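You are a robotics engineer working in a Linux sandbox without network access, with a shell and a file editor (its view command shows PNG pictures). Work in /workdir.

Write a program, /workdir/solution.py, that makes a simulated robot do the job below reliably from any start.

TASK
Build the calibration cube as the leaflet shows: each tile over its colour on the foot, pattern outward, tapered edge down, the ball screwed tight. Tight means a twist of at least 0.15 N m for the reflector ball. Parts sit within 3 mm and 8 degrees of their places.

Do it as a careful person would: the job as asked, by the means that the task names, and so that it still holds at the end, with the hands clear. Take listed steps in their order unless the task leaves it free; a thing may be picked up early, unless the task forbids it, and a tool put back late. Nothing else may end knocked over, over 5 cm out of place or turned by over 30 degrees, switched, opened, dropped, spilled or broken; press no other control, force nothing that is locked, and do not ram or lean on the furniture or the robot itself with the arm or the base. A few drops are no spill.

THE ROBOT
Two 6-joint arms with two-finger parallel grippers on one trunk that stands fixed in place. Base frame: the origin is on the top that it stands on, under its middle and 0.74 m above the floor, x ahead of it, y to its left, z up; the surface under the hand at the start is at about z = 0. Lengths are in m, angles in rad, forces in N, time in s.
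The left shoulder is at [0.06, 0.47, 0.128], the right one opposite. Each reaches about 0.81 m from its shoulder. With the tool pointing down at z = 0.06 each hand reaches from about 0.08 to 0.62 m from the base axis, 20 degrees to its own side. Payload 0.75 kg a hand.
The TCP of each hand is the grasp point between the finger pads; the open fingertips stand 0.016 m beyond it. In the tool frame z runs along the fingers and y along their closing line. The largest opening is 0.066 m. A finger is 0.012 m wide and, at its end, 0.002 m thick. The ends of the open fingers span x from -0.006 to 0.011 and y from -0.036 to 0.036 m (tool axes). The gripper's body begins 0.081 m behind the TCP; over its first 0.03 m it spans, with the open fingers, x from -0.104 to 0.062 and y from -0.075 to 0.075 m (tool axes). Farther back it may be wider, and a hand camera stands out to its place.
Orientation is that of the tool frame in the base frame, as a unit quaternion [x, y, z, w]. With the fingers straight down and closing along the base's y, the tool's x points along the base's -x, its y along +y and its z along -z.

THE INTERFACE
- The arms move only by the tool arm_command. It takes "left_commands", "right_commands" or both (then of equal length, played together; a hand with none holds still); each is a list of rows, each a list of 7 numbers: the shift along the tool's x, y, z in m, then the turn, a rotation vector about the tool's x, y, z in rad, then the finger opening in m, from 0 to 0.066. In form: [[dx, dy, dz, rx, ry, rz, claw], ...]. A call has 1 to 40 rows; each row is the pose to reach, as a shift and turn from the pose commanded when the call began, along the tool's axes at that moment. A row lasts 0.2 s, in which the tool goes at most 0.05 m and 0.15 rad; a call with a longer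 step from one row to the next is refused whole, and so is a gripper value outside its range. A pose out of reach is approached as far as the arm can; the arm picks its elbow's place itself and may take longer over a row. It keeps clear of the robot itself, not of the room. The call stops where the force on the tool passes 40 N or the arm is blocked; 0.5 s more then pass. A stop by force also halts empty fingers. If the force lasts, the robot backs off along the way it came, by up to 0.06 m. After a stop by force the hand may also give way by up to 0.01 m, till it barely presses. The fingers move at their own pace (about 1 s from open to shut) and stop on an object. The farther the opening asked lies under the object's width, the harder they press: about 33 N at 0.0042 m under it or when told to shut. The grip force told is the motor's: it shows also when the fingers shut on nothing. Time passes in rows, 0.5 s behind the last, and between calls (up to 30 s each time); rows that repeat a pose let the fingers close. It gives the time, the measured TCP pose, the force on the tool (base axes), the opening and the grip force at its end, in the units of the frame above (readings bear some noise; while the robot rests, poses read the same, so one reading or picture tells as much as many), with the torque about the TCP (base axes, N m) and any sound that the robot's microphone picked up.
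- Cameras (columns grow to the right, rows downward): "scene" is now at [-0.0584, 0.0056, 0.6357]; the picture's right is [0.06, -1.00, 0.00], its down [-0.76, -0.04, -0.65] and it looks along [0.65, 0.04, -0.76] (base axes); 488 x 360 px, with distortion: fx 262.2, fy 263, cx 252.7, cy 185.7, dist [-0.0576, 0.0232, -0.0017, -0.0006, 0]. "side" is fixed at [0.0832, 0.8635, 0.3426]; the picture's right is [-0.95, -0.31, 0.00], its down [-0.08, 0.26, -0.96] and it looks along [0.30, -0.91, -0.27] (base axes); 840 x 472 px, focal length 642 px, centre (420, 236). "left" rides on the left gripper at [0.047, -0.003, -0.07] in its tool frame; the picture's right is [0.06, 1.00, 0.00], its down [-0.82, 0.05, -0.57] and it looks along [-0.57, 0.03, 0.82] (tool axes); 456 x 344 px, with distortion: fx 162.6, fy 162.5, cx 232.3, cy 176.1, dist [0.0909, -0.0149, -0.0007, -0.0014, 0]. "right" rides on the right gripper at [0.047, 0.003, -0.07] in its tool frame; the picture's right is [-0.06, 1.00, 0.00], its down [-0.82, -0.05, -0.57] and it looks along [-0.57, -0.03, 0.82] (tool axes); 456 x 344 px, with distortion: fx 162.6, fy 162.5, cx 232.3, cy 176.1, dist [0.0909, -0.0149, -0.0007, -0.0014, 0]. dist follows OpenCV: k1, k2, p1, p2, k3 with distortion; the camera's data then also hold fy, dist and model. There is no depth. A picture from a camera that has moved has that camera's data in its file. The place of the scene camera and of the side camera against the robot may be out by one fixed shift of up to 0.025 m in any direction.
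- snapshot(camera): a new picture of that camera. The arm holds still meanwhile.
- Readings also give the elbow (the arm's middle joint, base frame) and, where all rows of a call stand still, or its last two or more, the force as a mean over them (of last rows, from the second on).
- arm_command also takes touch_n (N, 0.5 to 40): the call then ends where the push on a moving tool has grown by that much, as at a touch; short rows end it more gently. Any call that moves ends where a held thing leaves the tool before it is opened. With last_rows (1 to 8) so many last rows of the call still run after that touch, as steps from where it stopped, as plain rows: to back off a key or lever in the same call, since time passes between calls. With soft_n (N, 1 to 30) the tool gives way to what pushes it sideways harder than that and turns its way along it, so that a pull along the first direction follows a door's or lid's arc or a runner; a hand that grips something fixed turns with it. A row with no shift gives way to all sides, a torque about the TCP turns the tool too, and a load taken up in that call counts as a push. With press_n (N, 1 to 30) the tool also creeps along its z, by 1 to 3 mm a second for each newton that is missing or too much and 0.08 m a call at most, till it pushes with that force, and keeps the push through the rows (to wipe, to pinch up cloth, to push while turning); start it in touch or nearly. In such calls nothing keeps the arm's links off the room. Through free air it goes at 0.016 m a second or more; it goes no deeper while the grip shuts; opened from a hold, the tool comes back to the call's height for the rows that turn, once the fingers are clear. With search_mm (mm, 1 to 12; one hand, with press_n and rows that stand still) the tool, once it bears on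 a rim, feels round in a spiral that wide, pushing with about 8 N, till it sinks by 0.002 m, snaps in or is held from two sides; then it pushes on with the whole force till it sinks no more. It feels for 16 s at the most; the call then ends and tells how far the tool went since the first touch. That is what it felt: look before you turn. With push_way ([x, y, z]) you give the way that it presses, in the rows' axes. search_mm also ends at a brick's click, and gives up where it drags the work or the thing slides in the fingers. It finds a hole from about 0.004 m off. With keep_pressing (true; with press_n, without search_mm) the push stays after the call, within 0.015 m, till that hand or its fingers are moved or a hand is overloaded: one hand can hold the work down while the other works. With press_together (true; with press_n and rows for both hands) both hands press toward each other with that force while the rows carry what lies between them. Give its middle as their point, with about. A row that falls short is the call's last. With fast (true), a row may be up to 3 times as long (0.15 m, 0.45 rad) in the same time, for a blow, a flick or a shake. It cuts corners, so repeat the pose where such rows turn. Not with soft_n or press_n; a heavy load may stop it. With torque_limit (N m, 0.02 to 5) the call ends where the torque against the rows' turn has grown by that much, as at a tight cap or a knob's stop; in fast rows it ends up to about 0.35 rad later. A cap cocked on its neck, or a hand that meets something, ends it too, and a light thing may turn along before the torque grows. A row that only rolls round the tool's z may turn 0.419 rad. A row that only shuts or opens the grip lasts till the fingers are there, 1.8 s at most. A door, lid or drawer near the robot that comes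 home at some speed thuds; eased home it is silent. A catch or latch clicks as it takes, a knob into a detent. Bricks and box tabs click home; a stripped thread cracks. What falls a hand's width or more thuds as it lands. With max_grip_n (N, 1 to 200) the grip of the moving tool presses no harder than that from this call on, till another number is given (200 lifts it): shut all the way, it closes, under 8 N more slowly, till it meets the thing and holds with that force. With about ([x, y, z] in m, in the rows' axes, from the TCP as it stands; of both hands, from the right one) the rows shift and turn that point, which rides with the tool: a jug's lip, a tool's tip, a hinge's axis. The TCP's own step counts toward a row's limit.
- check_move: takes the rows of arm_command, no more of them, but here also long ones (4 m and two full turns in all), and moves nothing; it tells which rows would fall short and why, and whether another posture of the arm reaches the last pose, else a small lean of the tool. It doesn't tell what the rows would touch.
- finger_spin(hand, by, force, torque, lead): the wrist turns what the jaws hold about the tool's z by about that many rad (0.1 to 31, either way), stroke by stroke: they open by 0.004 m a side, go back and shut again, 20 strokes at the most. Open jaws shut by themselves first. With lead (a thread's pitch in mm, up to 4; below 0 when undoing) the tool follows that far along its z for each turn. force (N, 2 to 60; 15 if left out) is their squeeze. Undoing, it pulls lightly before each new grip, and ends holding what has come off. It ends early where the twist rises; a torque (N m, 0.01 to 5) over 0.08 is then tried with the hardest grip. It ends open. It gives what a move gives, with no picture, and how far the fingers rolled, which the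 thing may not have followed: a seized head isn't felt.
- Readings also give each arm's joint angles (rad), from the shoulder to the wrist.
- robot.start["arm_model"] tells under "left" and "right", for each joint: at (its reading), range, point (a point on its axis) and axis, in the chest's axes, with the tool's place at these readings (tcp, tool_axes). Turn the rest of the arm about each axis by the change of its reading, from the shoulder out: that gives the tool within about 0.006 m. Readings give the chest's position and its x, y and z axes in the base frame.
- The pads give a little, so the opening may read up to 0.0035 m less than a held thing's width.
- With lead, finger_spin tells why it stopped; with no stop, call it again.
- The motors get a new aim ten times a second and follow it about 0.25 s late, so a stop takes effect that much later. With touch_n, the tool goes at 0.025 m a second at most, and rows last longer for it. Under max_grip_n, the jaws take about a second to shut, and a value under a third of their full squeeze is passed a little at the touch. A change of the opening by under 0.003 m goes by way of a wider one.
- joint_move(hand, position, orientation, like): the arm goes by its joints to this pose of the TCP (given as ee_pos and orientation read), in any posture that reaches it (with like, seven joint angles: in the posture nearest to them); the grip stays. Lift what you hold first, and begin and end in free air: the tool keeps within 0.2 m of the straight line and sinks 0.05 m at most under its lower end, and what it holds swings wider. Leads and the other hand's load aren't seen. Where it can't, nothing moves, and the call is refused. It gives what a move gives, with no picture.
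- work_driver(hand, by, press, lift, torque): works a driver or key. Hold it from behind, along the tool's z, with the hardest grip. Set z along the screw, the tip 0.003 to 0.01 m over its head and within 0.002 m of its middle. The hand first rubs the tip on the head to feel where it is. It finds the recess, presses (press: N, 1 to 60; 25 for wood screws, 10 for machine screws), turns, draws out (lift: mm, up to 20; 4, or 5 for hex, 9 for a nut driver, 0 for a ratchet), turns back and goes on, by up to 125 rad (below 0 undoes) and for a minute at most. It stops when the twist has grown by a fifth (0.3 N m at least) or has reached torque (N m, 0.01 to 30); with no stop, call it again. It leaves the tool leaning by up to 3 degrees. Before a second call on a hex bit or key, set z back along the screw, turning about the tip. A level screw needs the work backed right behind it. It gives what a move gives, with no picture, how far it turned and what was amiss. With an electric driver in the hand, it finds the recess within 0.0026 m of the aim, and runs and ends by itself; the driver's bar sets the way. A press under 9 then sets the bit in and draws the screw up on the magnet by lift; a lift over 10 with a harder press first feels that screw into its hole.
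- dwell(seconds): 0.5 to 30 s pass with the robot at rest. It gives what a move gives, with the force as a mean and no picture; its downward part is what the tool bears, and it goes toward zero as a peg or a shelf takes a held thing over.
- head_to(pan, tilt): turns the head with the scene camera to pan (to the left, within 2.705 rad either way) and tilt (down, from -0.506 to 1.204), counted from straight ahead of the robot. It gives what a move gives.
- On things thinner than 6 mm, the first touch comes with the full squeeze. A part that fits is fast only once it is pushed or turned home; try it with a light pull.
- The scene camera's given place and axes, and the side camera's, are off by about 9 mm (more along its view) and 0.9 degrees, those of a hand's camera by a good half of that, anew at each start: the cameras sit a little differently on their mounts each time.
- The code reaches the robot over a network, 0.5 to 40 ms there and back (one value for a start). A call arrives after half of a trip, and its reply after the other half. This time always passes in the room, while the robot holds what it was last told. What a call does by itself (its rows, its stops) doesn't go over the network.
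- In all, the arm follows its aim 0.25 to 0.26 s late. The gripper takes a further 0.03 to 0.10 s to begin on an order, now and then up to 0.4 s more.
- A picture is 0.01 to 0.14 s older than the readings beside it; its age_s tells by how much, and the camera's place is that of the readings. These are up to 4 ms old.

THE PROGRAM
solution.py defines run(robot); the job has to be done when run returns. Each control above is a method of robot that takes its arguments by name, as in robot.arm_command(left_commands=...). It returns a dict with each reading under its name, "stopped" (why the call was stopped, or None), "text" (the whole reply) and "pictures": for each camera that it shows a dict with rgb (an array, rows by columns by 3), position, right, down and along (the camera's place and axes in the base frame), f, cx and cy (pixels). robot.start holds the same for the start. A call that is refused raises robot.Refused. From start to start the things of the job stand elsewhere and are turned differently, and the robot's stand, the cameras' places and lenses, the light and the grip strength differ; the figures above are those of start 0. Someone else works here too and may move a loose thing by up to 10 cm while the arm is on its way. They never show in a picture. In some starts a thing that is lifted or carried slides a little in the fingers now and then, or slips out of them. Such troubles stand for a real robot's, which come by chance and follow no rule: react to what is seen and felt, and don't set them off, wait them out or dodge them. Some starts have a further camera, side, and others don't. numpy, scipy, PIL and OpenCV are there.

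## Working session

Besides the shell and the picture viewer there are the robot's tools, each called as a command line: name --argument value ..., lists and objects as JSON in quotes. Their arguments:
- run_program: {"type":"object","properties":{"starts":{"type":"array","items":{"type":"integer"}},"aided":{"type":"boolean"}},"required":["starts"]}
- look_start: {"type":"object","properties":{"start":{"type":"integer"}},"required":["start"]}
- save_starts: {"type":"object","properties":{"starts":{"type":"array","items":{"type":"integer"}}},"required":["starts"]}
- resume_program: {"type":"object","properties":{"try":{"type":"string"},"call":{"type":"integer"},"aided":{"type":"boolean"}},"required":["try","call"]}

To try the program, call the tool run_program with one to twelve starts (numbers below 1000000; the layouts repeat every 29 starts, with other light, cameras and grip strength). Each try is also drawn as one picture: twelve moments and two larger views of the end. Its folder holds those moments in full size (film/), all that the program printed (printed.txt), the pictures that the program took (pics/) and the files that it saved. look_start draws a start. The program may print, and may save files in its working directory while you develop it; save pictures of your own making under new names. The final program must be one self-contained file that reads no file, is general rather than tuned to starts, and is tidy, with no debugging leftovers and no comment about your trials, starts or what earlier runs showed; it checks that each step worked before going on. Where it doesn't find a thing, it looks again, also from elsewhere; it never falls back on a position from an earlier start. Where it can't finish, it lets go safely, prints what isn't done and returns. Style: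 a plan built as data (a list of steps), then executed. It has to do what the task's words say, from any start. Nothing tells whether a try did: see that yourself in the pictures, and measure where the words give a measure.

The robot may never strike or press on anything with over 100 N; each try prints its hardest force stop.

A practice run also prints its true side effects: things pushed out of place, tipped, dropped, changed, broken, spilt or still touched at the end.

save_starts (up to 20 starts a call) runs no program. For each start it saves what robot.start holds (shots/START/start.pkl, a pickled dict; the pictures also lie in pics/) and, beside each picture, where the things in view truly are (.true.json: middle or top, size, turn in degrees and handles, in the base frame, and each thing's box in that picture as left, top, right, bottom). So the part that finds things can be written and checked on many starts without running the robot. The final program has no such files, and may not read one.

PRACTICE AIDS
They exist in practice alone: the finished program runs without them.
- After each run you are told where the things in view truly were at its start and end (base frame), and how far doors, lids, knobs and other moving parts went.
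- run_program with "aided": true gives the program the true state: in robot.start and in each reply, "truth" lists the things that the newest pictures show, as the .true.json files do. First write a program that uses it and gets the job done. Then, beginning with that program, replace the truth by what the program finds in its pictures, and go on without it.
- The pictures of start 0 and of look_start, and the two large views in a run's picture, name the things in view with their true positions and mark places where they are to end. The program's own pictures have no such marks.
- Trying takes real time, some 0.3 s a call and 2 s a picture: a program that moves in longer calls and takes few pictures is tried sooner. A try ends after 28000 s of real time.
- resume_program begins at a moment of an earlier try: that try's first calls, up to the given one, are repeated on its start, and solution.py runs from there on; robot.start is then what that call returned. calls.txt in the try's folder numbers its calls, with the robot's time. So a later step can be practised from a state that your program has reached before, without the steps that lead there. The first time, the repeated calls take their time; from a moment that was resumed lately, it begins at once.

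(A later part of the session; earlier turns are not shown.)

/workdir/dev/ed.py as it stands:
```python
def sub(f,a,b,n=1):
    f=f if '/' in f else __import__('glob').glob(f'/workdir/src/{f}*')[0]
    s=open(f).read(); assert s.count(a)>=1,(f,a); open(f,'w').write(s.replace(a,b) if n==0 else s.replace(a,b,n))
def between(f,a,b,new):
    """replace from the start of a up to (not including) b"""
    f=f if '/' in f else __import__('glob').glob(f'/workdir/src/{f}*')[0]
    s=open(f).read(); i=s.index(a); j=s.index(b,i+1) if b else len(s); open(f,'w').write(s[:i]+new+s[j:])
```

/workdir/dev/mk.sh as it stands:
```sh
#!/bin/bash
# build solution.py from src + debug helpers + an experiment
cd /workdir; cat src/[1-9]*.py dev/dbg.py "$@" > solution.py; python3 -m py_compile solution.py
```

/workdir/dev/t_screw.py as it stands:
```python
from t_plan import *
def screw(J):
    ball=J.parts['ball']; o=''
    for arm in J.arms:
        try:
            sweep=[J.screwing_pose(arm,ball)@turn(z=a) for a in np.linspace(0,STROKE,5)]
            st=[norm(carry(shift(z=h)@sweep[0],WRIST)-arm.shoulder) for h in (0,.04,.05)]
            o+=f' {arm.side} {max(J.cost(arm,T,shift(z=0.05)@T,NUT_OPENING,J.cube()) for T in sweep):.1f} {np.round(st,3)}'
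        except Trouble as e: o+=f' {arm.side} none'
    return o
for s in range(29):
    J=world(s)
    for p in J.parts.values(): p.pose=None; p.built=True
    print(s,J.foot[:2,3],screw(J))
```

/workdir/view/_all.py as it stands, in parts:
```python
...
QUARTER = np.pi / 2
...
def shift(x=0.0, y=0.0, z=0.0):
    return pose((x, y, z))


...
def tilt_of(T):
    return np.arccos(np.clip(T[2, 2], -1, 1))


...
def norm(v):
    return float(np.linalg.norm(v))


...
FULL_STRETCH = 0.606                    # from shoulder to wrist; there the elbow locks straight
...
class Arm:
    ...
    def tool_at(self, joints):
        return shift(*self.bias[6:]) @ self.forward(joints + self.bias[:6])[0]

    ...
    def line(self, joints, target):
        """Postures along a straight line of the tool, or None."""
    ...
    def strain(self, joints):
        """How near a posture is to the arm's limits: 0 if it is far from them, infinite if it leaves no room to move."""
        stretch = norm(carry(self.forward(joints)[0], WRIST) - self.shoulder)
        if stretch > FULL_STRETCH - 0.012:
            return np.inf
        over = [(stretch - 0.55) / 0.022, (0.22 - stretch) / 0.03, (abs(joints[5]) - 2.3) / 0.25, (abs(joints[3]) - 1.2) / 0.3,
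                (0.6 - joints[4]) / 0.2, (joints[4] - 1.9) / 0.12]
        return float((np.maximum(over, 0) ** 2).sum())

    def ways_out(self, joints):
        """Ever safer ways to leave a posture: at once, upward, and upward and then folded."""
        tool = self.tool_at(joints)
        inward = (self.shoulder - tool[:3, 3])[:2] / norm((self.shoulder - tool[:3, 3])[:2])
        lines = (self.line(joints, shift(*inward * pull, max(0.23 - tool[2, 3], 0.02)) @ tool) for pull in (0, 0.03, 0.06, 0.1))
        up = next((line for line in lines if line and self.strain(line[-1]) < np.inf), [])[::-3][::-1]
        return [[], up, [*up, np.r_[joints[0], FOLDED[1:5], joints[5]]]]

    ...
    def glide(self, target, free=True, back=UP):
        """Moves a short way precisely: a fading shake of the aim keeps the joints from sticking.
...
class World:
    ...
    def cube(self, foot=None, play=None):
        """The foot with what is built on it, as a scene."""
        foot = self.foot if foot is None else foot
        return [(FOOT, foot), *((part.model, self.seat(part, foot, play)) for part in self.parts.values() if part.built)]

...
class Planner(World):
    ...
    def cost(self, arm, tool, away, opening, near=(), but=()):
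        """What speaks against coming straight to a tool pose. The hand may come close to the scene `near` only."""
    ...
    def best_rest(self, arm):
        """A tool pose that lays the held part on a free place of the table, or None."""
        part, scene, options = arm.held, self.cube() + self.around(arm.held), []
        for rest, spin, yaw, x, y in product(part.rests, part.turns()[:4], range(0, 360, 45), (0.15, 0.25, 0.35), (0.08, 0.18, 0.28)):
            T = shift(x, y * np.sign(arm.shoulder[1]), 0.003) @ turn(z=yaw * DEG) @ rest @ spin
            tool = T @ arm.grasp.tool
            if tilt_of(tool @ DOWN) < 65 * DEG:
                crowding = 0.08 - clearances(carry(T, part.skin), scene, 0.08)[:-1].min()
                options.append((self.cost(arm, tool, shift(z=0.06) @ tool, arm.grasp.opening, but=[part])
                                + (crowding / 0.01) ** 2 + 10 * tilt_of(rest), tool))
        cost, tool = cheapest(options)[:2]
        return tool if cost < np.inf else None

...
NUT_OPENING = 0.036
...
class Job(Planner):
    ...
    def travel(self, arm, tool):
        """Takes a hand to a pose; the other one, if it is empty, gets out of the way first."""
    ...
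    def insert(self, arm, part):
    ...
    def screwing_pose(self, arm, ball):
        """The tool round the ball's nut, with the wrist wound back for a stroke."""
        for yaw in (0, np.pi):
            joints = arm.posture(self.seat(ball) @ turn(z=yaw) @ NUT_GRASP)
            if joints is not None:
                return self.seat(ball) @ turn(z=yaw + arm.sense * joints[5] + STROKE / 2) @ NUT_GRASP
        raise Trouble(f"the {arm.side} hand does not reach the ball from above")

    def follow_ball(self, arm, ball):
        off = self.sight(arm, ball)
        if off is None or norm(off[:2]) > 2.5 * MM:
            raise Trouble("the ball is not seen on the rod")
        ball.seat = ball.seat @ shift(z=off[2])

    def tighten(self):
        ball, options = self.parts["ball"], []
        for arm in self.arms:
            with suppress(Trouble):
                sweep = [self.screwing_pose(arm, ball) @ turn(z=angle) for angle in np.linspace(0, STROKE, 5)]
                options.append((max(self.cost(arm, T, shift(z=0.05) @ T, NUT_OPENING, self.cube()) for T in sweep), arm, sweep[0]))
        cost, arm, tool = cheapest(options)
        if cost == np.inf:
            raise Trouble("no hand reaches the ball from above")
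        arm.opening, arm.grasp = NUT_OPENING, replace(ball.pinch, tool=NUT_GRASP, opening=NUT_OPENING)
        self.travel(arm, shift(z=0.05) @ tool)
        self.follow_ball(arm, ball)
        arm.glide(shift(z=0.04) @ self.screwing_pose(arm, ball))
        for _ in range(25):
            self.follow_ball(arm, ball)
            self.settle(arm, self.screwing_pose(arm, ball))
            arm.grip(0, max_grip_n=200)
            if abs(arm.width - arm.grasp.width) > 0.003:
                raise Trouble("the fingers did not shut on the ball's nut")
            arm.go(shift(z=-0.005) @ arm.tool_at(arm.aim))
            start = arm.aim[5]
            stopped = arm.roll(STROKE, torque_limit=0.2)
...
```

```bash
cd /workdir && python3 - <<'E'
import sys; sys.path.insert(0,'dev')
from ed import *
sub('40','if stretch > FULL_STRETCH - 0.012:','if stretch > FULL_STRETCH - 0.007:')
sub('40','''        over = [(stretch - 0.55) / 0.022, (0.22 - stretch) / 0.03, (abs(joints[5]) - 2.3) / 0.25, (abs(joints[3]) - 1.2) / 0.3,
                (0.6 - joints[4]) / 0.2, (joints[4] - 1.9) / 0.12]''','''        over = [(stretch - 0.55) / 0.022, (stretch - 0.59) / 0.0015, (0.22 - stretch) / 0.03, (abs(joints[5]) - 2.3) / 0.25,
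                (abs(joints[3]) - 1.2) / 0.3, (0.6 - joints[4]) / 0.2, (joints[4] - 1.9) / 0.12]''')
sub('40','''    def ways_out(self, joints):
        """Ever safer ways to leave a posture: at once, upward, and upward and then folded."""
        tool = self.tool_at(joints)
        inward = (self.shoulder - tool[:3, 3])[:2] / norm((self.shoulder - tool[:3, 3])[:2])
        lines = (self.line(joints, shift(*inward * pull, max(0.23 - tool[2, 3], 0.02)) @ tool) for pull in (0, 0.03, 0.06, 0.1))
''','''    def drawn_back(self, tool, inward, upward):
        """A tool pose moved toward the shoulder and up."""
        way = (self.shoulder - tool[:3, 3])[:2]
        return shift(*way / norm(way) * inward, upward) @ tool

    def ways_out(self, joints):
        """Ever safer ways to leave a posture: at once, upward, and upward and then folded."""
        tool = self.tool_at(joints)
        lines = (self.line(joints, self.drawn_back(tool, pull, max(0.23 - tool[2, 3], 0.02))) for pull in (0, 0.03, 0.06, 0.1))
''')
sub('40','if line and self.strain(line[-1]) < np.inf), [])','if line and self.strain(line[-1]) < self.strain(joints) + 10), [])')
sub('70','''                options.append((max(self.cost(arm, T, shift(z=0.05) @ T, NUT_OPENING, self.cube()) for T in sweep), arm, sweep[0]))
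''','''                options.append((max(self.cost(arm, T, shift(z=0.035) @ T, NUT_OPENING, self.cube()) for T in sweep), arm, sweep[0]))
''')
sub('70','''        self.travel(arm, shift(z=0.05) @ tool)
        self.follow_ball(arm, ball)
        arm.glide(shift(z=0.04) @ self.screwing_pose(arm, ball))
''','''        self.travel(arm, arm.drawn_back(tool, 0.015, 0.055))
        self.follow_ball(arm, ball)
        arm.glide(shift(z=0.035) @ self.screwing_pose(arm, ball))
''')
sub('70','+ (crowding / 0.01) ** 2 + 10 * tilt_of(rest), tool))','+ (crowding / 0.01) ** 2 + 10 * abs(tilt_of(rest) - QUARTER * part.is_tile), tool))')
E
sed -i 's/shift(z=0.05)@T,NUT/shift(z=0.035)@T,NUT/' dev/t_screw.py
export OMP_NUM_THREADS=1 OPENBLAS_NUM_THREADS=1; python3 dev/t_screw.py | sort -k2,3 | grep "0.338"; python3 dev/t_plan.py 0 6 12 14 16 20 26 27 28 | sed 's/ v[lr][0-9]*//g' | cut -c1-230
awk '/===== 5/{p=1} /===== 6/{p=0} p' runs/033_start43/log.txt | grep -v " fit s\|candidates" | cut -c1-220 | head -50
```

```text
17 [ 0.338 -0.072]  left none right 0.0 [0.537 0.556 0.561]
23 [ 0.338 -0.072]  left none right 0.0 [0.538 0.556 0.561]
4 [ 0.338 -0.072]  left none right 0.0 [0.537 0.556 0.561]
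5 [ 0.338 -0.072]  left none right 0.0 [0.537 0.556 0.561]
8 [ 0.338 -0.022]  left none right 3.5 [0.576 0.593 0.597]
12 [0.338 0.028]  left 2.7 [0.571 0.588 0.593] right none
20 [0.338 0.028]  left 2.7 [0.571 0.588 0.593] right none
26 [0.338 0.028]  left 2.6 [0.571 0.588 0.593] right none
27 [0.338 0.028]  left 2.7 [0.571 0.588 0.593] right none
 0 fra l   0 14 | gre r  20 13 | red r  40 13 | yel r  30 14 | blu r  50 14 | lid l   0 14 | bal l   0 14 5s
 6 fra l   0 14 | gre r  20 13 | red r  40 13 | yel r  30 14 | blu r -50 12 | lid r  30 15 | bal l   0 14 6s
12 fra l  10 14 | gre r  20 13 | red r  30 13 | yel r  30 14 | blu r  30 13 | lid r  20 14 | bal l  10 14 7s
14 fra l   0 14 | gre r   0 14 | red r  10 13 | yel r  10 14 | blu r -40 14 | lid l   0 46 | bal l   0 14 7s
16 fra l   0 14 | gre r  20 13 | red r  40 14 | yel r  30 14 | blu r  40 15 | lid l   0 14 | bal l   0 14 6s
20 fra l  10 14 | gre r  20 13 | red r  30 14 | yel r  20 14 | blu r  30 14 | lid l  10 14 | bal l  10 14 7s
26 fra l  10 14 | gre r  20 13 | red r  20 14 | yel r  30 14 | blu r -30 14 | lid l  10 14 | bal r  20 14 5s
27 fra l  10 14 | gre r  20 13 | red r  30 14 | yel r  30 14 | blu r  30 13 | lid l  10 14 | bal l  10 14 7s
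28 fra l   0 14 | gre r  20 13 | red r  40 13 | yel r  30 14 | blu r -50 15 | lid l   0 14 | bal l  20 44 5s
[ 168   427] ===== 5 slide the blue tile in
[ 168   427]   choose blue tile right  cost 9 [-10.5   0.   42.4 173.9  -0.   46.6] lean 30 slant 30
[ 170   433]   travel right [ 21. -13. 133.  15.  86.  30.]
[ 171   433]      measure s070 blue tile 1 0.97 [-0.8 -1.3 -2.4 -0.1  0.1  0.4] mid [ 155.4 -345.5   29.8] tilt 0
[ 171   433]   way_round [0. 0. 0. 0. 0. 0.]
[ 171   433]      measure s070 blue tile 1 0.94 [-0.2 -0.1 -0.3 -0.1  0.1  0. ] mid [ 155.3 -345.6   29.5] tilt 0
[ 173   437]      measure s071 blue tile 1 0.98 [0.5 0.1 1.3 0.1 0.1 0.2] mid [ 155.8 -345.5   30.8] tilt 0
[ 175   441]      measure s072 blue tile 1 0.96 [-0.2  0.  -0.2 -0.1  0.  -0.1] mid [ 155.6 -345.4   30.6] tilt 0
[ 176   442]    !! arm_command None ["right hand out of reach, approached as far as the arm can: row 3 (row 3: the arm would meet the robot's body; short by 0.004 m and 0.0 rad)"]
[ 176   442]   TROUBLE in settle the right arm was short of its aim
[ 176   442]   TROUBLE in take the right arm was short of its aim
[ 176   442] recover
[ 178   447] ===== 5 slide the blue tile in
[ 178   447]   choose blue tile right  cost 12 [-12.1   0.   40.9 169.1  -0.   61.6] lean 40 slant 40
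[ 179   448]   travel right [ 17.  -3. 129.  17.  90.  24.]
[ 180   448]      measure s073 blue tile 1 0.89 [-0.7 -0.5 -0.5 -0.1 -0.1  0.6] mid [ 154.9 -345.8   30.1] tilt 0
[ 180   448]   way_round [0. 0. 0. 0. 0. 0.]
[ 180   448]      measure s073 blue tile 1 0.89 [ 0.  -0.  -0.  -0.  -0.1  0. ] mid [ 154.9 -345.8   30.1] tilt 0
[ 182   452]      measure s074 blue tile 1 0.92 [ 0.5  0.2 -0.8 -0.   0.1 -0.3] mid [ 155.4 -345.6   29.3] tilt 0
[ 184   456]      measure s075 blue tile 1 0.88 [-0.   0.3  0.5 -0.2  0.1 -0.1] mid [ 155.5 -345.2   29.8] tilt 1
[ 185   460]   settle [ 0.1 -0.1  0.8  0.2  0.2  0.1]
[ 186   462]   take blue tile F [1.8, 0.2, -0.1] Mz -0.02 w 42.1
[ 187   466]       TRUTH blue marker tile [0.15, -0.35, 0.055] yaw -103.0 tilt 0
[ 187   466]       TRUTH tile holder [0.173, -0.253, 0.009] yaw -104.0 tilt 0
[ 188   467]       TRUTH blue marker tile [0.147, -0.351, 0.087] yaw -103.0 tilt 1
[ 189   467]      measure s076 blue tile 27 0.93 [ 0.1 -0.5  1.2 -0.5  0.1 -0.5] mid [ 150.6 -346.7   87.4] tilt 2
[ 189   467]   check_hold True [-11.5   0.   40.4 169.   -0.   61.9]
[ 190   475]       TRUTH blue marker tile [0.212, 0.024, 0.164] yaw 89.0 tilt 2
[ 190   475]   travel right [ 89.  30.  64. -41.  87. -88.]
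[ 192   480]       TRUTH blue marker tile [0.214, 0.03, 0.155] yaw 90.0 tilt 1
[ 193   480]   bring 68.0  seen [ 0.3  0.6 64.5 -0.8  0.5 -0.2] F [0.3, 0.0, 1.1] Mz 0.0 w 42.1
[ 194   484]       TRUTH blue marker tile [0.213, 0.029, 0.141] yaw 90.0 tilt 1
[ 195   484]   bring 55.0  seen [ 0.7  0.2 50.3  0.1 -0.9  0.1] F [0.4, 0.6, 0.7] Mz 0.02 w 42.1
[ 196   488]       TRUTH blue marker tile [0.213, 0.028, 0.134] yaw 90.0 tilt 1
[ 197   488]   bring 43.3 guided seen [-0.7 -0.1 42.8  0.2 -0.2  0.8] F [0.1, -3.6, -0.7] Mz -0.02 w 42.1
[ 198   492]       TRUTH blue marker tile [0.213, 0.027, 0.128] yaw 89.0 tilt 1
[ 199   492]   bring 35.8 guided seen [-1.6 -0.4 37.5 -0.1  1.6  0.9] F [-0.4, -3.4, -0.2] Mz 0.01 w 42.1
[ 200   497]       TRUTH blue marker tile [0.214, 0.027, 0.122] yaw 88.0 tilt 2
[ 201   497]   bring 30.5 guided seen [-1.1 -0.5 31.   0.  -0.1  0. ] F [-1.5, 1.5, 1.4] Mz -0.03 w 42.1
[ 202   498]       TRUTH blue marker tile [0.213, 0.028, 0.091] yaw 88.0 tilt 0
[ 205   508]   travel right [ 52.   5.  91.  28.  74. -72.]
[ 206   508]   standing_out 0.0
[ 206   508]   is_seated blue tile True
```

```bash
cd /workdir && python3 - <<'E'
import sys; sys.path.insert(0,'dev')
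from ed import *
sub('40','self.strain(line[-1]) < self.strain(joints) + 10)','self.strain(line[-1]) < np.inf)')
E
rm -rf src_v034; cp -r src src_v034; dev/mk.sh
```

```text
(no output)
```

run_program --starts '[55,58,66,59,60,61]' --aided true

```text
start 55: the program ran to its end; ended at 901 s after 397 calls; force stops 0; side effects: none; picture: runs/034_start55/film.png
truly, at the start (base frame, m): cube frame middle [0.349, 0.255, 0.028], turned -129.0 degrees; red marker tile middle [0.326, -0.287, 0.031], turned -75.0 degrees; green marker tile middle [0.292, -0.159, 0.031], turned -75.0 degrees; blue marker tile middle [0.343, -0.351, 0.031], turned -75.0 degrees; yellow marker tile middle [0.309, -0.223, 0.031], turned -75.0 degrees; cube lid middle [0.119, 0.073, 0.009], turned -68.0 degrees; reflector ball middle [0.455, -0.045, 0.019], turned 148.0 degrees; target foot middle [0.338, 0.028, 0.069], turned -90.0 degrees; tile holder middle [0.318, -0.255, 0.009], turned -75.0 degrees; calibration cube leaflet middle [0.598, -0.021, 0.133], turned -88.0 degrees
truly, at the end (base frame, m): cube frame middle [0.338, 0.028, 0.088], turned -92.0 degrees; red marker tile middle [0.313, 0.028, 0.091], turned -92.0 degrees; green marker tile middle [0.337, 0.003, 0.091], turned -2.0 degrees; blue marker tile middle [0.363, 0.027, 0.091], turned 88.0 degrees; yellow marker tile middle [0.339, 0.053, 0.091], turned 178.0 degrees; cube lid middle [0.338, 0.028, 0.122], turned -92.0 degrees; reflector ball middle [0.338, 0.028, 0.15], turned 115.0 degrees; tile holder middle [0.312, -0.257, 0.009], turned -74.0 degrees
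The cube is built.

start 58: the program ran to its end; ended at 769 s after 339 calls; force stops 0; side effects: none; picture: runs/034_start58/film.png
truly, at the start (base frame, m): cube frame middle [0.41, 0.25, 0.028], turned 109.0 degrees; red marker tile middle [0.232, -0.238, 0.031], turned -118.0 degrees; green marker tile middle [0.293, -0.122, 0.031], turned -118.0 degrees; blue marker tile middle [0.201, -0.297, 0.031], turned -118.0 degrees; yellow marker tile middle [0.262, -0.18, 0.031], turned -118.0 degrees; cube lid middle [0.192, 0.252, 0.009], turned 110.0 degrees; reflector ball middle [0.294, 0.402, 0.019], turned 178.0 degrees; target foot middle [0.288, 0.078, 0.069], turned -90.0 degrees; calibration cube leaflet middle [0.528, -0.037, 0.133], turned -97.0 degrees; tile holder middle [0.247, -0.209, 0.009], turned -118.0 degrees
truly, at the end (base frame, m): cube frame middle [0.289, 0.078, 0.088], turned 90.0 degrees; red marker tile middle [0.263, 0.078, 0.091], turned -90.0 degrees; green marker tile middle [0.288, 0.053, 0.091], turned 0.0 degrees; blue marker tile middle [0.314, 0.078, 0.091], turned 90.0 degrees; yellow marker tile middle [0.289, 0.103, 0.091], turned -180.0 degrees; cube lid middle [0.288, 0.078, 0.122], turned 90.0 degrees; reflector ball middle [0.288, 0.078, 0.15], turned 135.0 degrees; tile holder middle [0.245, -0.209, 0.009], turned -118.0 degrees
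The cube is built.

start 66: the program ran to its end; ended at 878 s after 377 calls; force stops 0; side effects: none; picture: runs/034_start66/film.png
truly, at the start (base frame, m): cube frame middle [0.197, 0.056, 0.028], turned 105.0 degrees; red marker tile middle [0.301, -0.293, 0.031], turned -62.0 degrees; green marker tile middle [0.239, -0.176, 0.031], turned -62.0 degrees; blue marker tile middle [0.332, -0.351, 0.031], turned -62.0 degrees; yellow marker tile middle [0.27, -0.234, 0.031], turned -62.0 degrees; cube lid middle [0.444, 0.203, 0.009], turned 108.0 degrees; reflector ball middle [0.372, 0.226, 0.019], turned -113.0 degrees; tile holder middle [0.286, -0.263, 0.009], turned -62.0 degrees; target foot middle [0.338, -0.022, 0.069], turned -90.0 degrees; calibration cube leaflet middle [0.557, -0.11, 0.133], turned -101.0 degrees
truly, at the end (base frame, m): cube frame middle [0.338, -0.021, 0.088], turned 89.0 degrees; red marker tile middle [0.313, -0.021, 0.091], turned -91.0 degrees; green marker tile middle [0.337, -0.047, 0.091], turned -1.0 degrees; blue marker tile middle [0.363, -0.022, 0.091], turned 89.0 degrees; yellow marker tile middle [0.338, 0.004, 0.091], turned 179.0 degrees; cube lid middle [0.339, -0.022, 0.122], turned 2.0 degrees; reflector ball middle [0.338, -0.021, 0.15], turned 162.0 degrees; tile holder middle [0.28, -0.267, 0.009], turned -63.0 degrees; calibration cube leaflet middle [0.557, -0.11, 0.133], turned -101.0 degrees
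The cube is built.

start 59: the program ran to its end; ended at 871 s after 378 calls; force stops 0; side effects: none; picture: runs/034_start59/film.png
truly, at the start (base frame, m): cube frame middle [0.342, 0.166, 0.028], turned 143.0 degrees; red marker tile middle [0.239, -0.374, 0.031], turned -75.0 degrees; green marker tile middle [0.204, -0.247, 0.031], turned -75.0 degrees; blue marker tile middle [0.257, -0.437, 0.031], turned -75.0 degrees; yellow marker tile middle [0.222, -0.31, 0.031], turned -75.0 degrees; cube lid middle [0.221, 0.302, 0.009], turned -93.0 degrees; reflector ball middle [0.159, 0.123, 0.019], turned 57.0 degrees; calibration cube leaflet middle [0.5, -0.126, 0.133], turned -90.0 degrees; target foot middle [0.238, -0.072, 0.069], turned -90.0 degrees; tile holder middle [0.23, -0.342, 0.009], turned -75.0 degrees
truly, at the end (base frame, m): cube frame middle [0.238, -0.072, 0.088], turned 3.0 degrees; red marker tile middle [0.213, -0.073, 0.091], turned -87.0 degrees; green marker tile middle [0.239, -0.097, 0.091], turned 3.0 degrees; blue marker tile middle [0.263, -0.071, 0.091], turned 93.0 degrees; yellow marker tile middle [0.236, -0.047, 0.091], turned -177.0 degrees; cube lid middle [0.238, -0.072, 0.122], turned -176.0 degrees; reflector ball middle [0.238, -0.072, 0.15], turned 35.0 degrees; tile holder middle [0.226, -0.344, 0.009], turned -75.0 degrees; calibration cube leaflet middle [0.5, -0.126, 0.133], turned -90.0 degrees; target foot middle [0.238, -0.072, 0.069], turned -90.0 degrees
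The cube is built.

start 60: the program ran to its end; ended at 859 s after 367 calls; force stops 0; side effects: none; picture: runs/034_start60/film.png
truly, at the start (base frame, m): cube frame middle [0.203, 0.13, 0.028], turned -122.0 degrees; red marker tile middle [0.211, -0.316, 0.031], turned -71.0 degrees; green marker tile middle [0.168, -0.191, 0.031], turned -71.0 degrees; blue marker tile middle [0.232, -0.379, 0.031], turned -71.0 degrees; yellow marker tile middle [0.19, -0.254, 0.031], turned -71.0 degrees; cube lid middle [0.308, 0.211, 0.009], turned -124.0 degrees; reflector ball middle [0.063, 0.215, 0.019], turned -106.0 degrees; calibration cube leaflet middle [0.489, -0.147, 0.133], turned -90.0 degrees; target foot middle [0.238, -0.022, 0.069], turned -90.0 degrees; tile holder middle [0.2, -0.285, 0.009], turned -71.0 degrees
truly, at the end (base frame, m): cube frame middle [0.238, -0.022, 0.088], turned -89.0 degrees; red marker tile middle [0.213, -0.022, 0.091], turned -89.0 degrees; green marker tile middle [0.238, -0.047, 0.091], turned 1.0 degrees; yellow marker tile middle [0.238, 0.003, 0.091], turned -179.0 degrees; cube lid middle [0.238, -0.022, 0.122], turned -84.0 degrees; reflector ball middle [0.238, -0.022, 0.15], turned -22.0 degrees; tile holder middle [0.196, -0.287, 0.009], turned -71.0 degrees; calibration cube leaflet middle [0.489, -0.147, 0.133], turned -90.0 degrees
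Could not slide the yellow tile in: the yellow tile is no longer before the fingers.
The cube is built.

start 61: the program ran to its end; ended at 797 s after 358 calls; force stops 0; side effects: none; picture: runs/034_start61/film.png
truly, at the start (base frame, m): cube frame middle [0.243, 0.256, 0.028], turned -70.0 degrees; red marker tile middle [0.233, -0.397, 0.031], turned -116.0 degrees; green marker tile middle [0.291, -0.278, 0.031], turned -116.0 degrees; blue marker tile middle [0.204, -0.456, 0.031], turned -116.0 degrees; yellow marker tile middle [0.262, -0.337, 0.031], turned -116.0 degrees; cube lid middle [0.363, 0.046, 0.009], turned 1.0 degrees; reflector ball middle [0.313, 0.197, 0.019], turned -164.0 degrees; target foot middle [0.288, -0.072, 0.069], turned -90.0 degrees; tile holder middle [0.248, -0.367, 0.009], turned -116.0 degrees; calibration cube leaflet middle [0.548, -0.083, 0.133], turned -89.0 degrees
truly, at the end (base frame, m): cube frame middle [0.288, -0.072, 0.088], turned 179.0 degrees; red marker tile middle [0.264, -0.072, 0.091], turned -91.0 degrees; green marker tile middle [0.288, -0.098, 0.091], turned 0.0 degrees; blue marker tile middle [0.314, -0.073, 0.091], turned 89.0 degrees; yellow marker tile middle [0.289, -0.047, 0.091], turned 179.0 degrees; cube lid middle [0.288, -0.072, 0.122], turned 89.0 degrees; reflector ball middle [0.288, -0.072, 0.15], turned 57.0 degrees; tile holder middle [0.243, -0.365, 0.009], turned -116.0 degrees; target foot middle [0.288, -0.072, 0.069], turned -90.0 degrees; calibration cube leaflet middle [0.548, -0.083, 0.133], turned -89.0 degrees
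The cube is built.
```

```bash
cd /workdir; awk '/===== 6/{p=1} /===== 7/{p=0} p' runs/034_start60/log.txt | cut -c1-200 | tail -32; echo; grep -B8 -A3 "no longer before" runs/034_start60/log.txt | cut -c1-170 | head -14; for f in runs/03[2-4]_*/log.txt; do echo -n "$f "; awk '/===== 6/{p=1} /===== 7/{p=0} p' $f | grep -B1 "is_seated lid True" | head -1 | sed 's/.*fit//' ; done
```

```text
[ 208   551]   check_hold True [ -0.9  -0.5  27.4 170.8  45.8 -14.6]
[ 209   555]       TRUTH cube lid [0.235, -0.02, 0.173] yaw -88.0 tilt 0
[ 209   555]   travel left [71. 26. 60.  0. 83. 12.]
[ 210   555]      fit s082 231/231 79/84 127/131 [ 1.2 -0.9 -1.   0.3 -0.1  0.1] [-0.  -0.1  0.3 -0.2  0.1  1. ] [-0.1 -0.  -0.  -0.2 -0.1 -0.7]
[ 211   560]       TRUTH cube lid [0.238, -0.023, 0.16] yaw -88.0 tilt 0
[ 212   560]      fit s083 220/222 99/106 157/163 [ 0.2  0.5 -0.   0.2 -0.  -0.3] [-0.1 -0.   0.4 -0.3  0.1  1.1] [ 0.   0.1 -0.1  0.1  0.1  0.1]
[ 212   560]   bring 42.0  seen [ 0.3 -1.1 38.3  0.5 -0.2  0.3] F [0.4, -3.1, 1.6] Mz -0.01 w 20.0
[ 213   564]       TRUTH cube lid [0.238, -0.022, 0.147] yaw -89.0 tilt 0
[ 214   564]      fit s084 245/250 93/96 150/154 [ 0.6  0.4  0.1  0.1 -0.1  0. ] [-0.1 -0.   0.4 -0.4 -0.   1. ] [ 0.1 -0.  -1.4 -1.4  1.4 -0.1]
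[ 214   564]   bring 31.5  seen [-0.2  1.  26.4  2.7 -0.2  0.4] F [1.4, -5.4, 0.4] Mz 0.01 w 20.0
[ 216   569]      fit s085 232/235 68/68 172/175 [-0.1 -0.1  0.   0.2 -0.1  0.1] [-0.1  0.   0.6 -0.3 -0.   1. ] [-0.1 -0.   0.4  0.6 -0.2 -0.1]
[ 216   569]   bring 31.5  seen [ 0.2  0.4 28.1 -0.2  0.7 -0.2] F [1.4, -3.9, 0.1] Mz 0.03 w 20.0
[ 217   573]       TRUTH cube lid [0.239, -0.021, 0.142] yaw -89.0 tilt 2
[ 218   573]      fit s086 238/241 110/115 175/178 [ 0.2  0.8  0.2  0.1 -0.1 -0. ] [-0.   0.   0.5 -0.3 -0.1  1.1] [ 0.2 -0.1 -1.1 -1.1  1.  -0.2]
[ 218   573]   bring 21.1 guided seen [ 0.7  1.1 21.8  1.2 -0.4  0.4] F [1.7, -3.8, 0.9] Mz -0.01 w 20.0
[ 219   578]       TRUTH cube lid [0.237, -0.022, 0.131] yaw -85.0 tilt 3
[ 220   578]      fit s087 246/254 63/75 170/171 [ 0.3  0.1 -0.2  0.1 -0.1 -0. ] [-0.   0.   0.3 -0.3 -0.   1.1] [-0.7  0.4  4.   0.5 -4.4 -2.3]
[ 220   578]   bring 14.8 guided seen [ 0.3 -0.8  6.8 -3.8 -1.1  2.4] F [0.3, -0.3, -2.3] Mz 0.0 w 19.7
[ 221   582]       TRUTH cube lid [0.238, -0.022, 0.137] yaw -87.0 tilt 2
[ 222   582]      fit s088 267/270 75/81 180/184 [ 0.   0.2 -0.1  0.   0.  -0.1] [-0.1 -0.   0.6 -0.3 -0.2  1. ] [ 0.9  0.5  0.1  0.3 -1.2  0.4]
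[ 222   582]   bring 9.0  seen [ 1.   0.6 12.9 -1.6 -0.4 -0.4] F [0.4, -1.6, 0.2] Mz -0.02 w 19.7
[ 224   588]      fit s089 269/273 70/81 160/163 [-0.2  0.3  0.1  0.  -0.1  0. ] [-0.1 -0.   0.6 -0.3 -0.1  1.1] [ 0.4  0.4 -0.2  0.8 -0.2  0.2]
[ 224   588]   bring 9.0  seen [ 0.4  0.3 13.  -0.8  0.3 -0.4] F [-1.0, 3.9, 1.0] Mz 0.0 w 19.7
[ 225   592]       TRUTH cube lid [0.238, -0.022, 0.125] yaw -86.0 tilt 3
[ 226   592]      fit s090 282/286 46/47 163/165 [ 0.2 -0.2 -0.1  0.  -0.1  0. ] [-0.1 -0.1  0.2 -0.3 -0.1  1.1] [-0.9 -0.1 -1.   1.3  2.2 -1. ]
[ 226   592]   bring 0.0 guided seen [0.2 0.4 2.6 1.2 2.2 1.1] F [-2.0, 7.0, -1.2] Mz 0.0 w 19.7
[ 228   596]      fit s091 273/281 45/46 163/163 [ 0.4  0.2 -0.3 -0.1 -0.1  0. ] [-0.2  0.4  0.1  0.1  0.2 -0.4] [-0.3  0.1 -0.   0.5  2.9 -1.2]
[ 228   596]   bring -3.0 guided seen [0.7 0.2 0.9 1.6 1.4 2.8] F [0.6, -2.3, 5.7] Mz 0.01 w 19.7
[ 229   598]       TRUTH cube lid [0.238, -0.022, 0.122] yaw -85.0 tilt 0
[ 232   606]   travel left [ 78. -10. 109.  -9.  52.  22.]
[ 233   606]      fit s092 191/191 42/43 58/59 [ 0.2 -1.1  0.4 -0.1 -0.1  0.2] [-0.1  0.   0.1 -0.  -0.   1.3] [-0.2 -0.2  0.1  0.5  0.5  2.6]
[ 233   606]   is_seated lid True

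[ 123   330]   choose yellow tile right  cost 0 [  4.  -0.  44.   0. 180.  -0.] lean 0 slant 1
[ 124   338]   travel right [  59.  -18.  130.    2.   67. -139.]
[ 125   338]      measure s050 yellow tile 1 0.86 [-0.5  1.4 -1.6  0.6  0.   0.2] mid [ 192.1 -261.5   28.7] tilt 1
[ 125   338]      fit s050 32/37 [-0.  -0.2 -0.  -0.2  0.1 -0. ]
[ 125   338]      fit s050 32/53 [ 0.   0.2 -0.   0.2 -0.1 -0. ]
[ 125   338]   way_round [0. 0. 0. 0. 0. 0.]
[ 125   338]      measure s050 yellow tile 1 0.83 [-0.1  0.4 -0.2  0.6  0.  -0.2] mid [ 192.  -261.3   28.5] tilt 2
[ 127   342]      measure s051 yellow tile 1 0
[ 127   342]   TROUBLE in take the yellow tile is no longer before the fingers
[ 127   342] recover
[ 129   347] ===== 4 slide the yellow tile in
[ 132   355]      fit s052 47/48 [-1.9  0.3  0.1  0.  -0.  -0.1]
runs/032_start40/log.txt  s096 192/192 47/49 40/40 [ 0.3 -0.9  0.1 -0.  -0.1  0.1] [-0.1 -0.2  0.   0.  -0.   0.1] [ 0.1 -0.2  0.1 -0.2  0.4 -1.1]
runs/032_start41/log.txt  s099 197/197 42/42 58/59 [ 1.6  0.7  0.6 -0.  -0.1 -0.1] [ 0.4  0.  -0.  -0.  -0.1  0.3] [-0.6  0.2 -0.2  0.1  0.1  0.1]
runs/032_start43/log.txt runs/032_start44/log.txt  s084 190/190 47/47 54/54 [ 0.3 -0.3 -0.3  0.1 -0.2 -0.1] [ 0.   0.   0.   0.1 -0.1  0.1] [-0.1 -0.2 -0.4  0.2  0.3 -0.5]
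runs/032_start45/log.txt runs/032_start46/log.txt  s098 181/181 48/48 30/31 [ 1.  -0.6  0.1  0.1  0.1 -0.1] [-0.1  0.2  0.7 -0.  -0.2 -0.1] [-0.1 -0.7 -0.7  0.4 -0.  -0.2]
runs/033_start43/log.txt  s095 191/191 44/44 56/57 [ 0.2 -0.4 -0.2  0.1 -0.2 -0. ] [ 0.2 -0.   0.4  0.1 -0.1 -1. ] [-0.   0.1 -0.4  0.3  0.2 -0.1]
runs/033_start45/log.txt  s100 188/188 46/46 54/54 [-0.2  0.6 -2.  -0.2 -0.2  0.3] [-0.   0.   0.2 -0.1 -0.  -2.5] [-0.5  0.  -0.5  0.2 -0.2 -0.3]
runs/033_start55/log.txt  s095 183/183 44/44 54/55 [ 0.6 -1.3  0.3 -0.2 -0.1  0. ] [ 0.  -0.1  0.1  0.1  0.1 -0.1] [-0.4 -0.3  0.   0.3 -0.4  0.7]
runs/033_start57/log.txt  s081 192/192 46/47 57/57 [ 0.3  0.8 -0.6 -0.1 -0.5 -0.2] [ 0.  -0.3  0.3  0.1  0.  -1.3] [-0.4 -0.1 -0.4  0.  -0.3  0.3]
runs/033_start58/log.txt  s109 189/189 46/46 56/56 [-0.8  0.9 -0.8 -0.  -0.5  0. ] [ 0.2 -0.2  0.4  0.   0.1 -0.7] [-0.2 -0.2 -0.7  0.2 -0.2  0.3]
runs/033_start64/log.txt  s104 198/198 53/53 38/38 [-4.   1.3 -1.5 -0.1  0.7  0.1] [-0.1 -0.1 -0.2  0.  -0.  -0.3] [-0.1  0.1  0.1 -0.1  0.   0. ]
runs/034_start55/log.txt  s105 184/184 43/44 55/56 [ 0.9 -1.5 -0.1 -0.1 -0.   0. ] [ 0.  -0.1  0.2  0.1  0.1 -2.3] [-0.1 -0.5 -0.3  0.3 -0.1  0. ]
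runs/034_start58/log.txt  s085 190/190 45/45 60/60 [-0.4 -0.1 -0.8 -0.3 -0.5  0.1] [ 0.2 -0.   0.2  0.   0.1 -0.5] [ 0.  -0.3 -0.3  0.3 -0.3  0.3]
runs/034_start59/log.txt  s099 190/190 40/40 55/55 [ 0.6 -1.3  0.2  0.  -0.1  0.1] [ 0.1 -0.1  0.1  0.1 -0.1  3.2] [-0.2 -0.  -0.4  0.2 -0.1  0.8]
runs/034_start60/log.txt  s092 191/191 42/43 58/59 [ 0.2 -1.1  0.4 -0.1 -0.1  0.2] [-0.1  0.   0.1 -0.  -0.   1.3] [-0.2 -0.2  0.1  0.5  0.5  2.6]
runs/034_start61/log.txt  s088 192/192 47/48 52/52 [-1.2 -0.7 -0.   0.  -0.1  0.1] [ 0.  -0.   0.3  0.1  0.1  0.5] [ 0.1 -0.1  1.   1.   0.6 -0.6]
runs/034_start66/log.txt  s095 194/194 47/47 61/61 [ 1.   0.7 -1.1  0.2 -0.7  0.1] [-0.  -0.   0.2  0.1 -0.  -1. ] [ 0.5 -0.2 -0.2  0.4  0.5  2.8]
```

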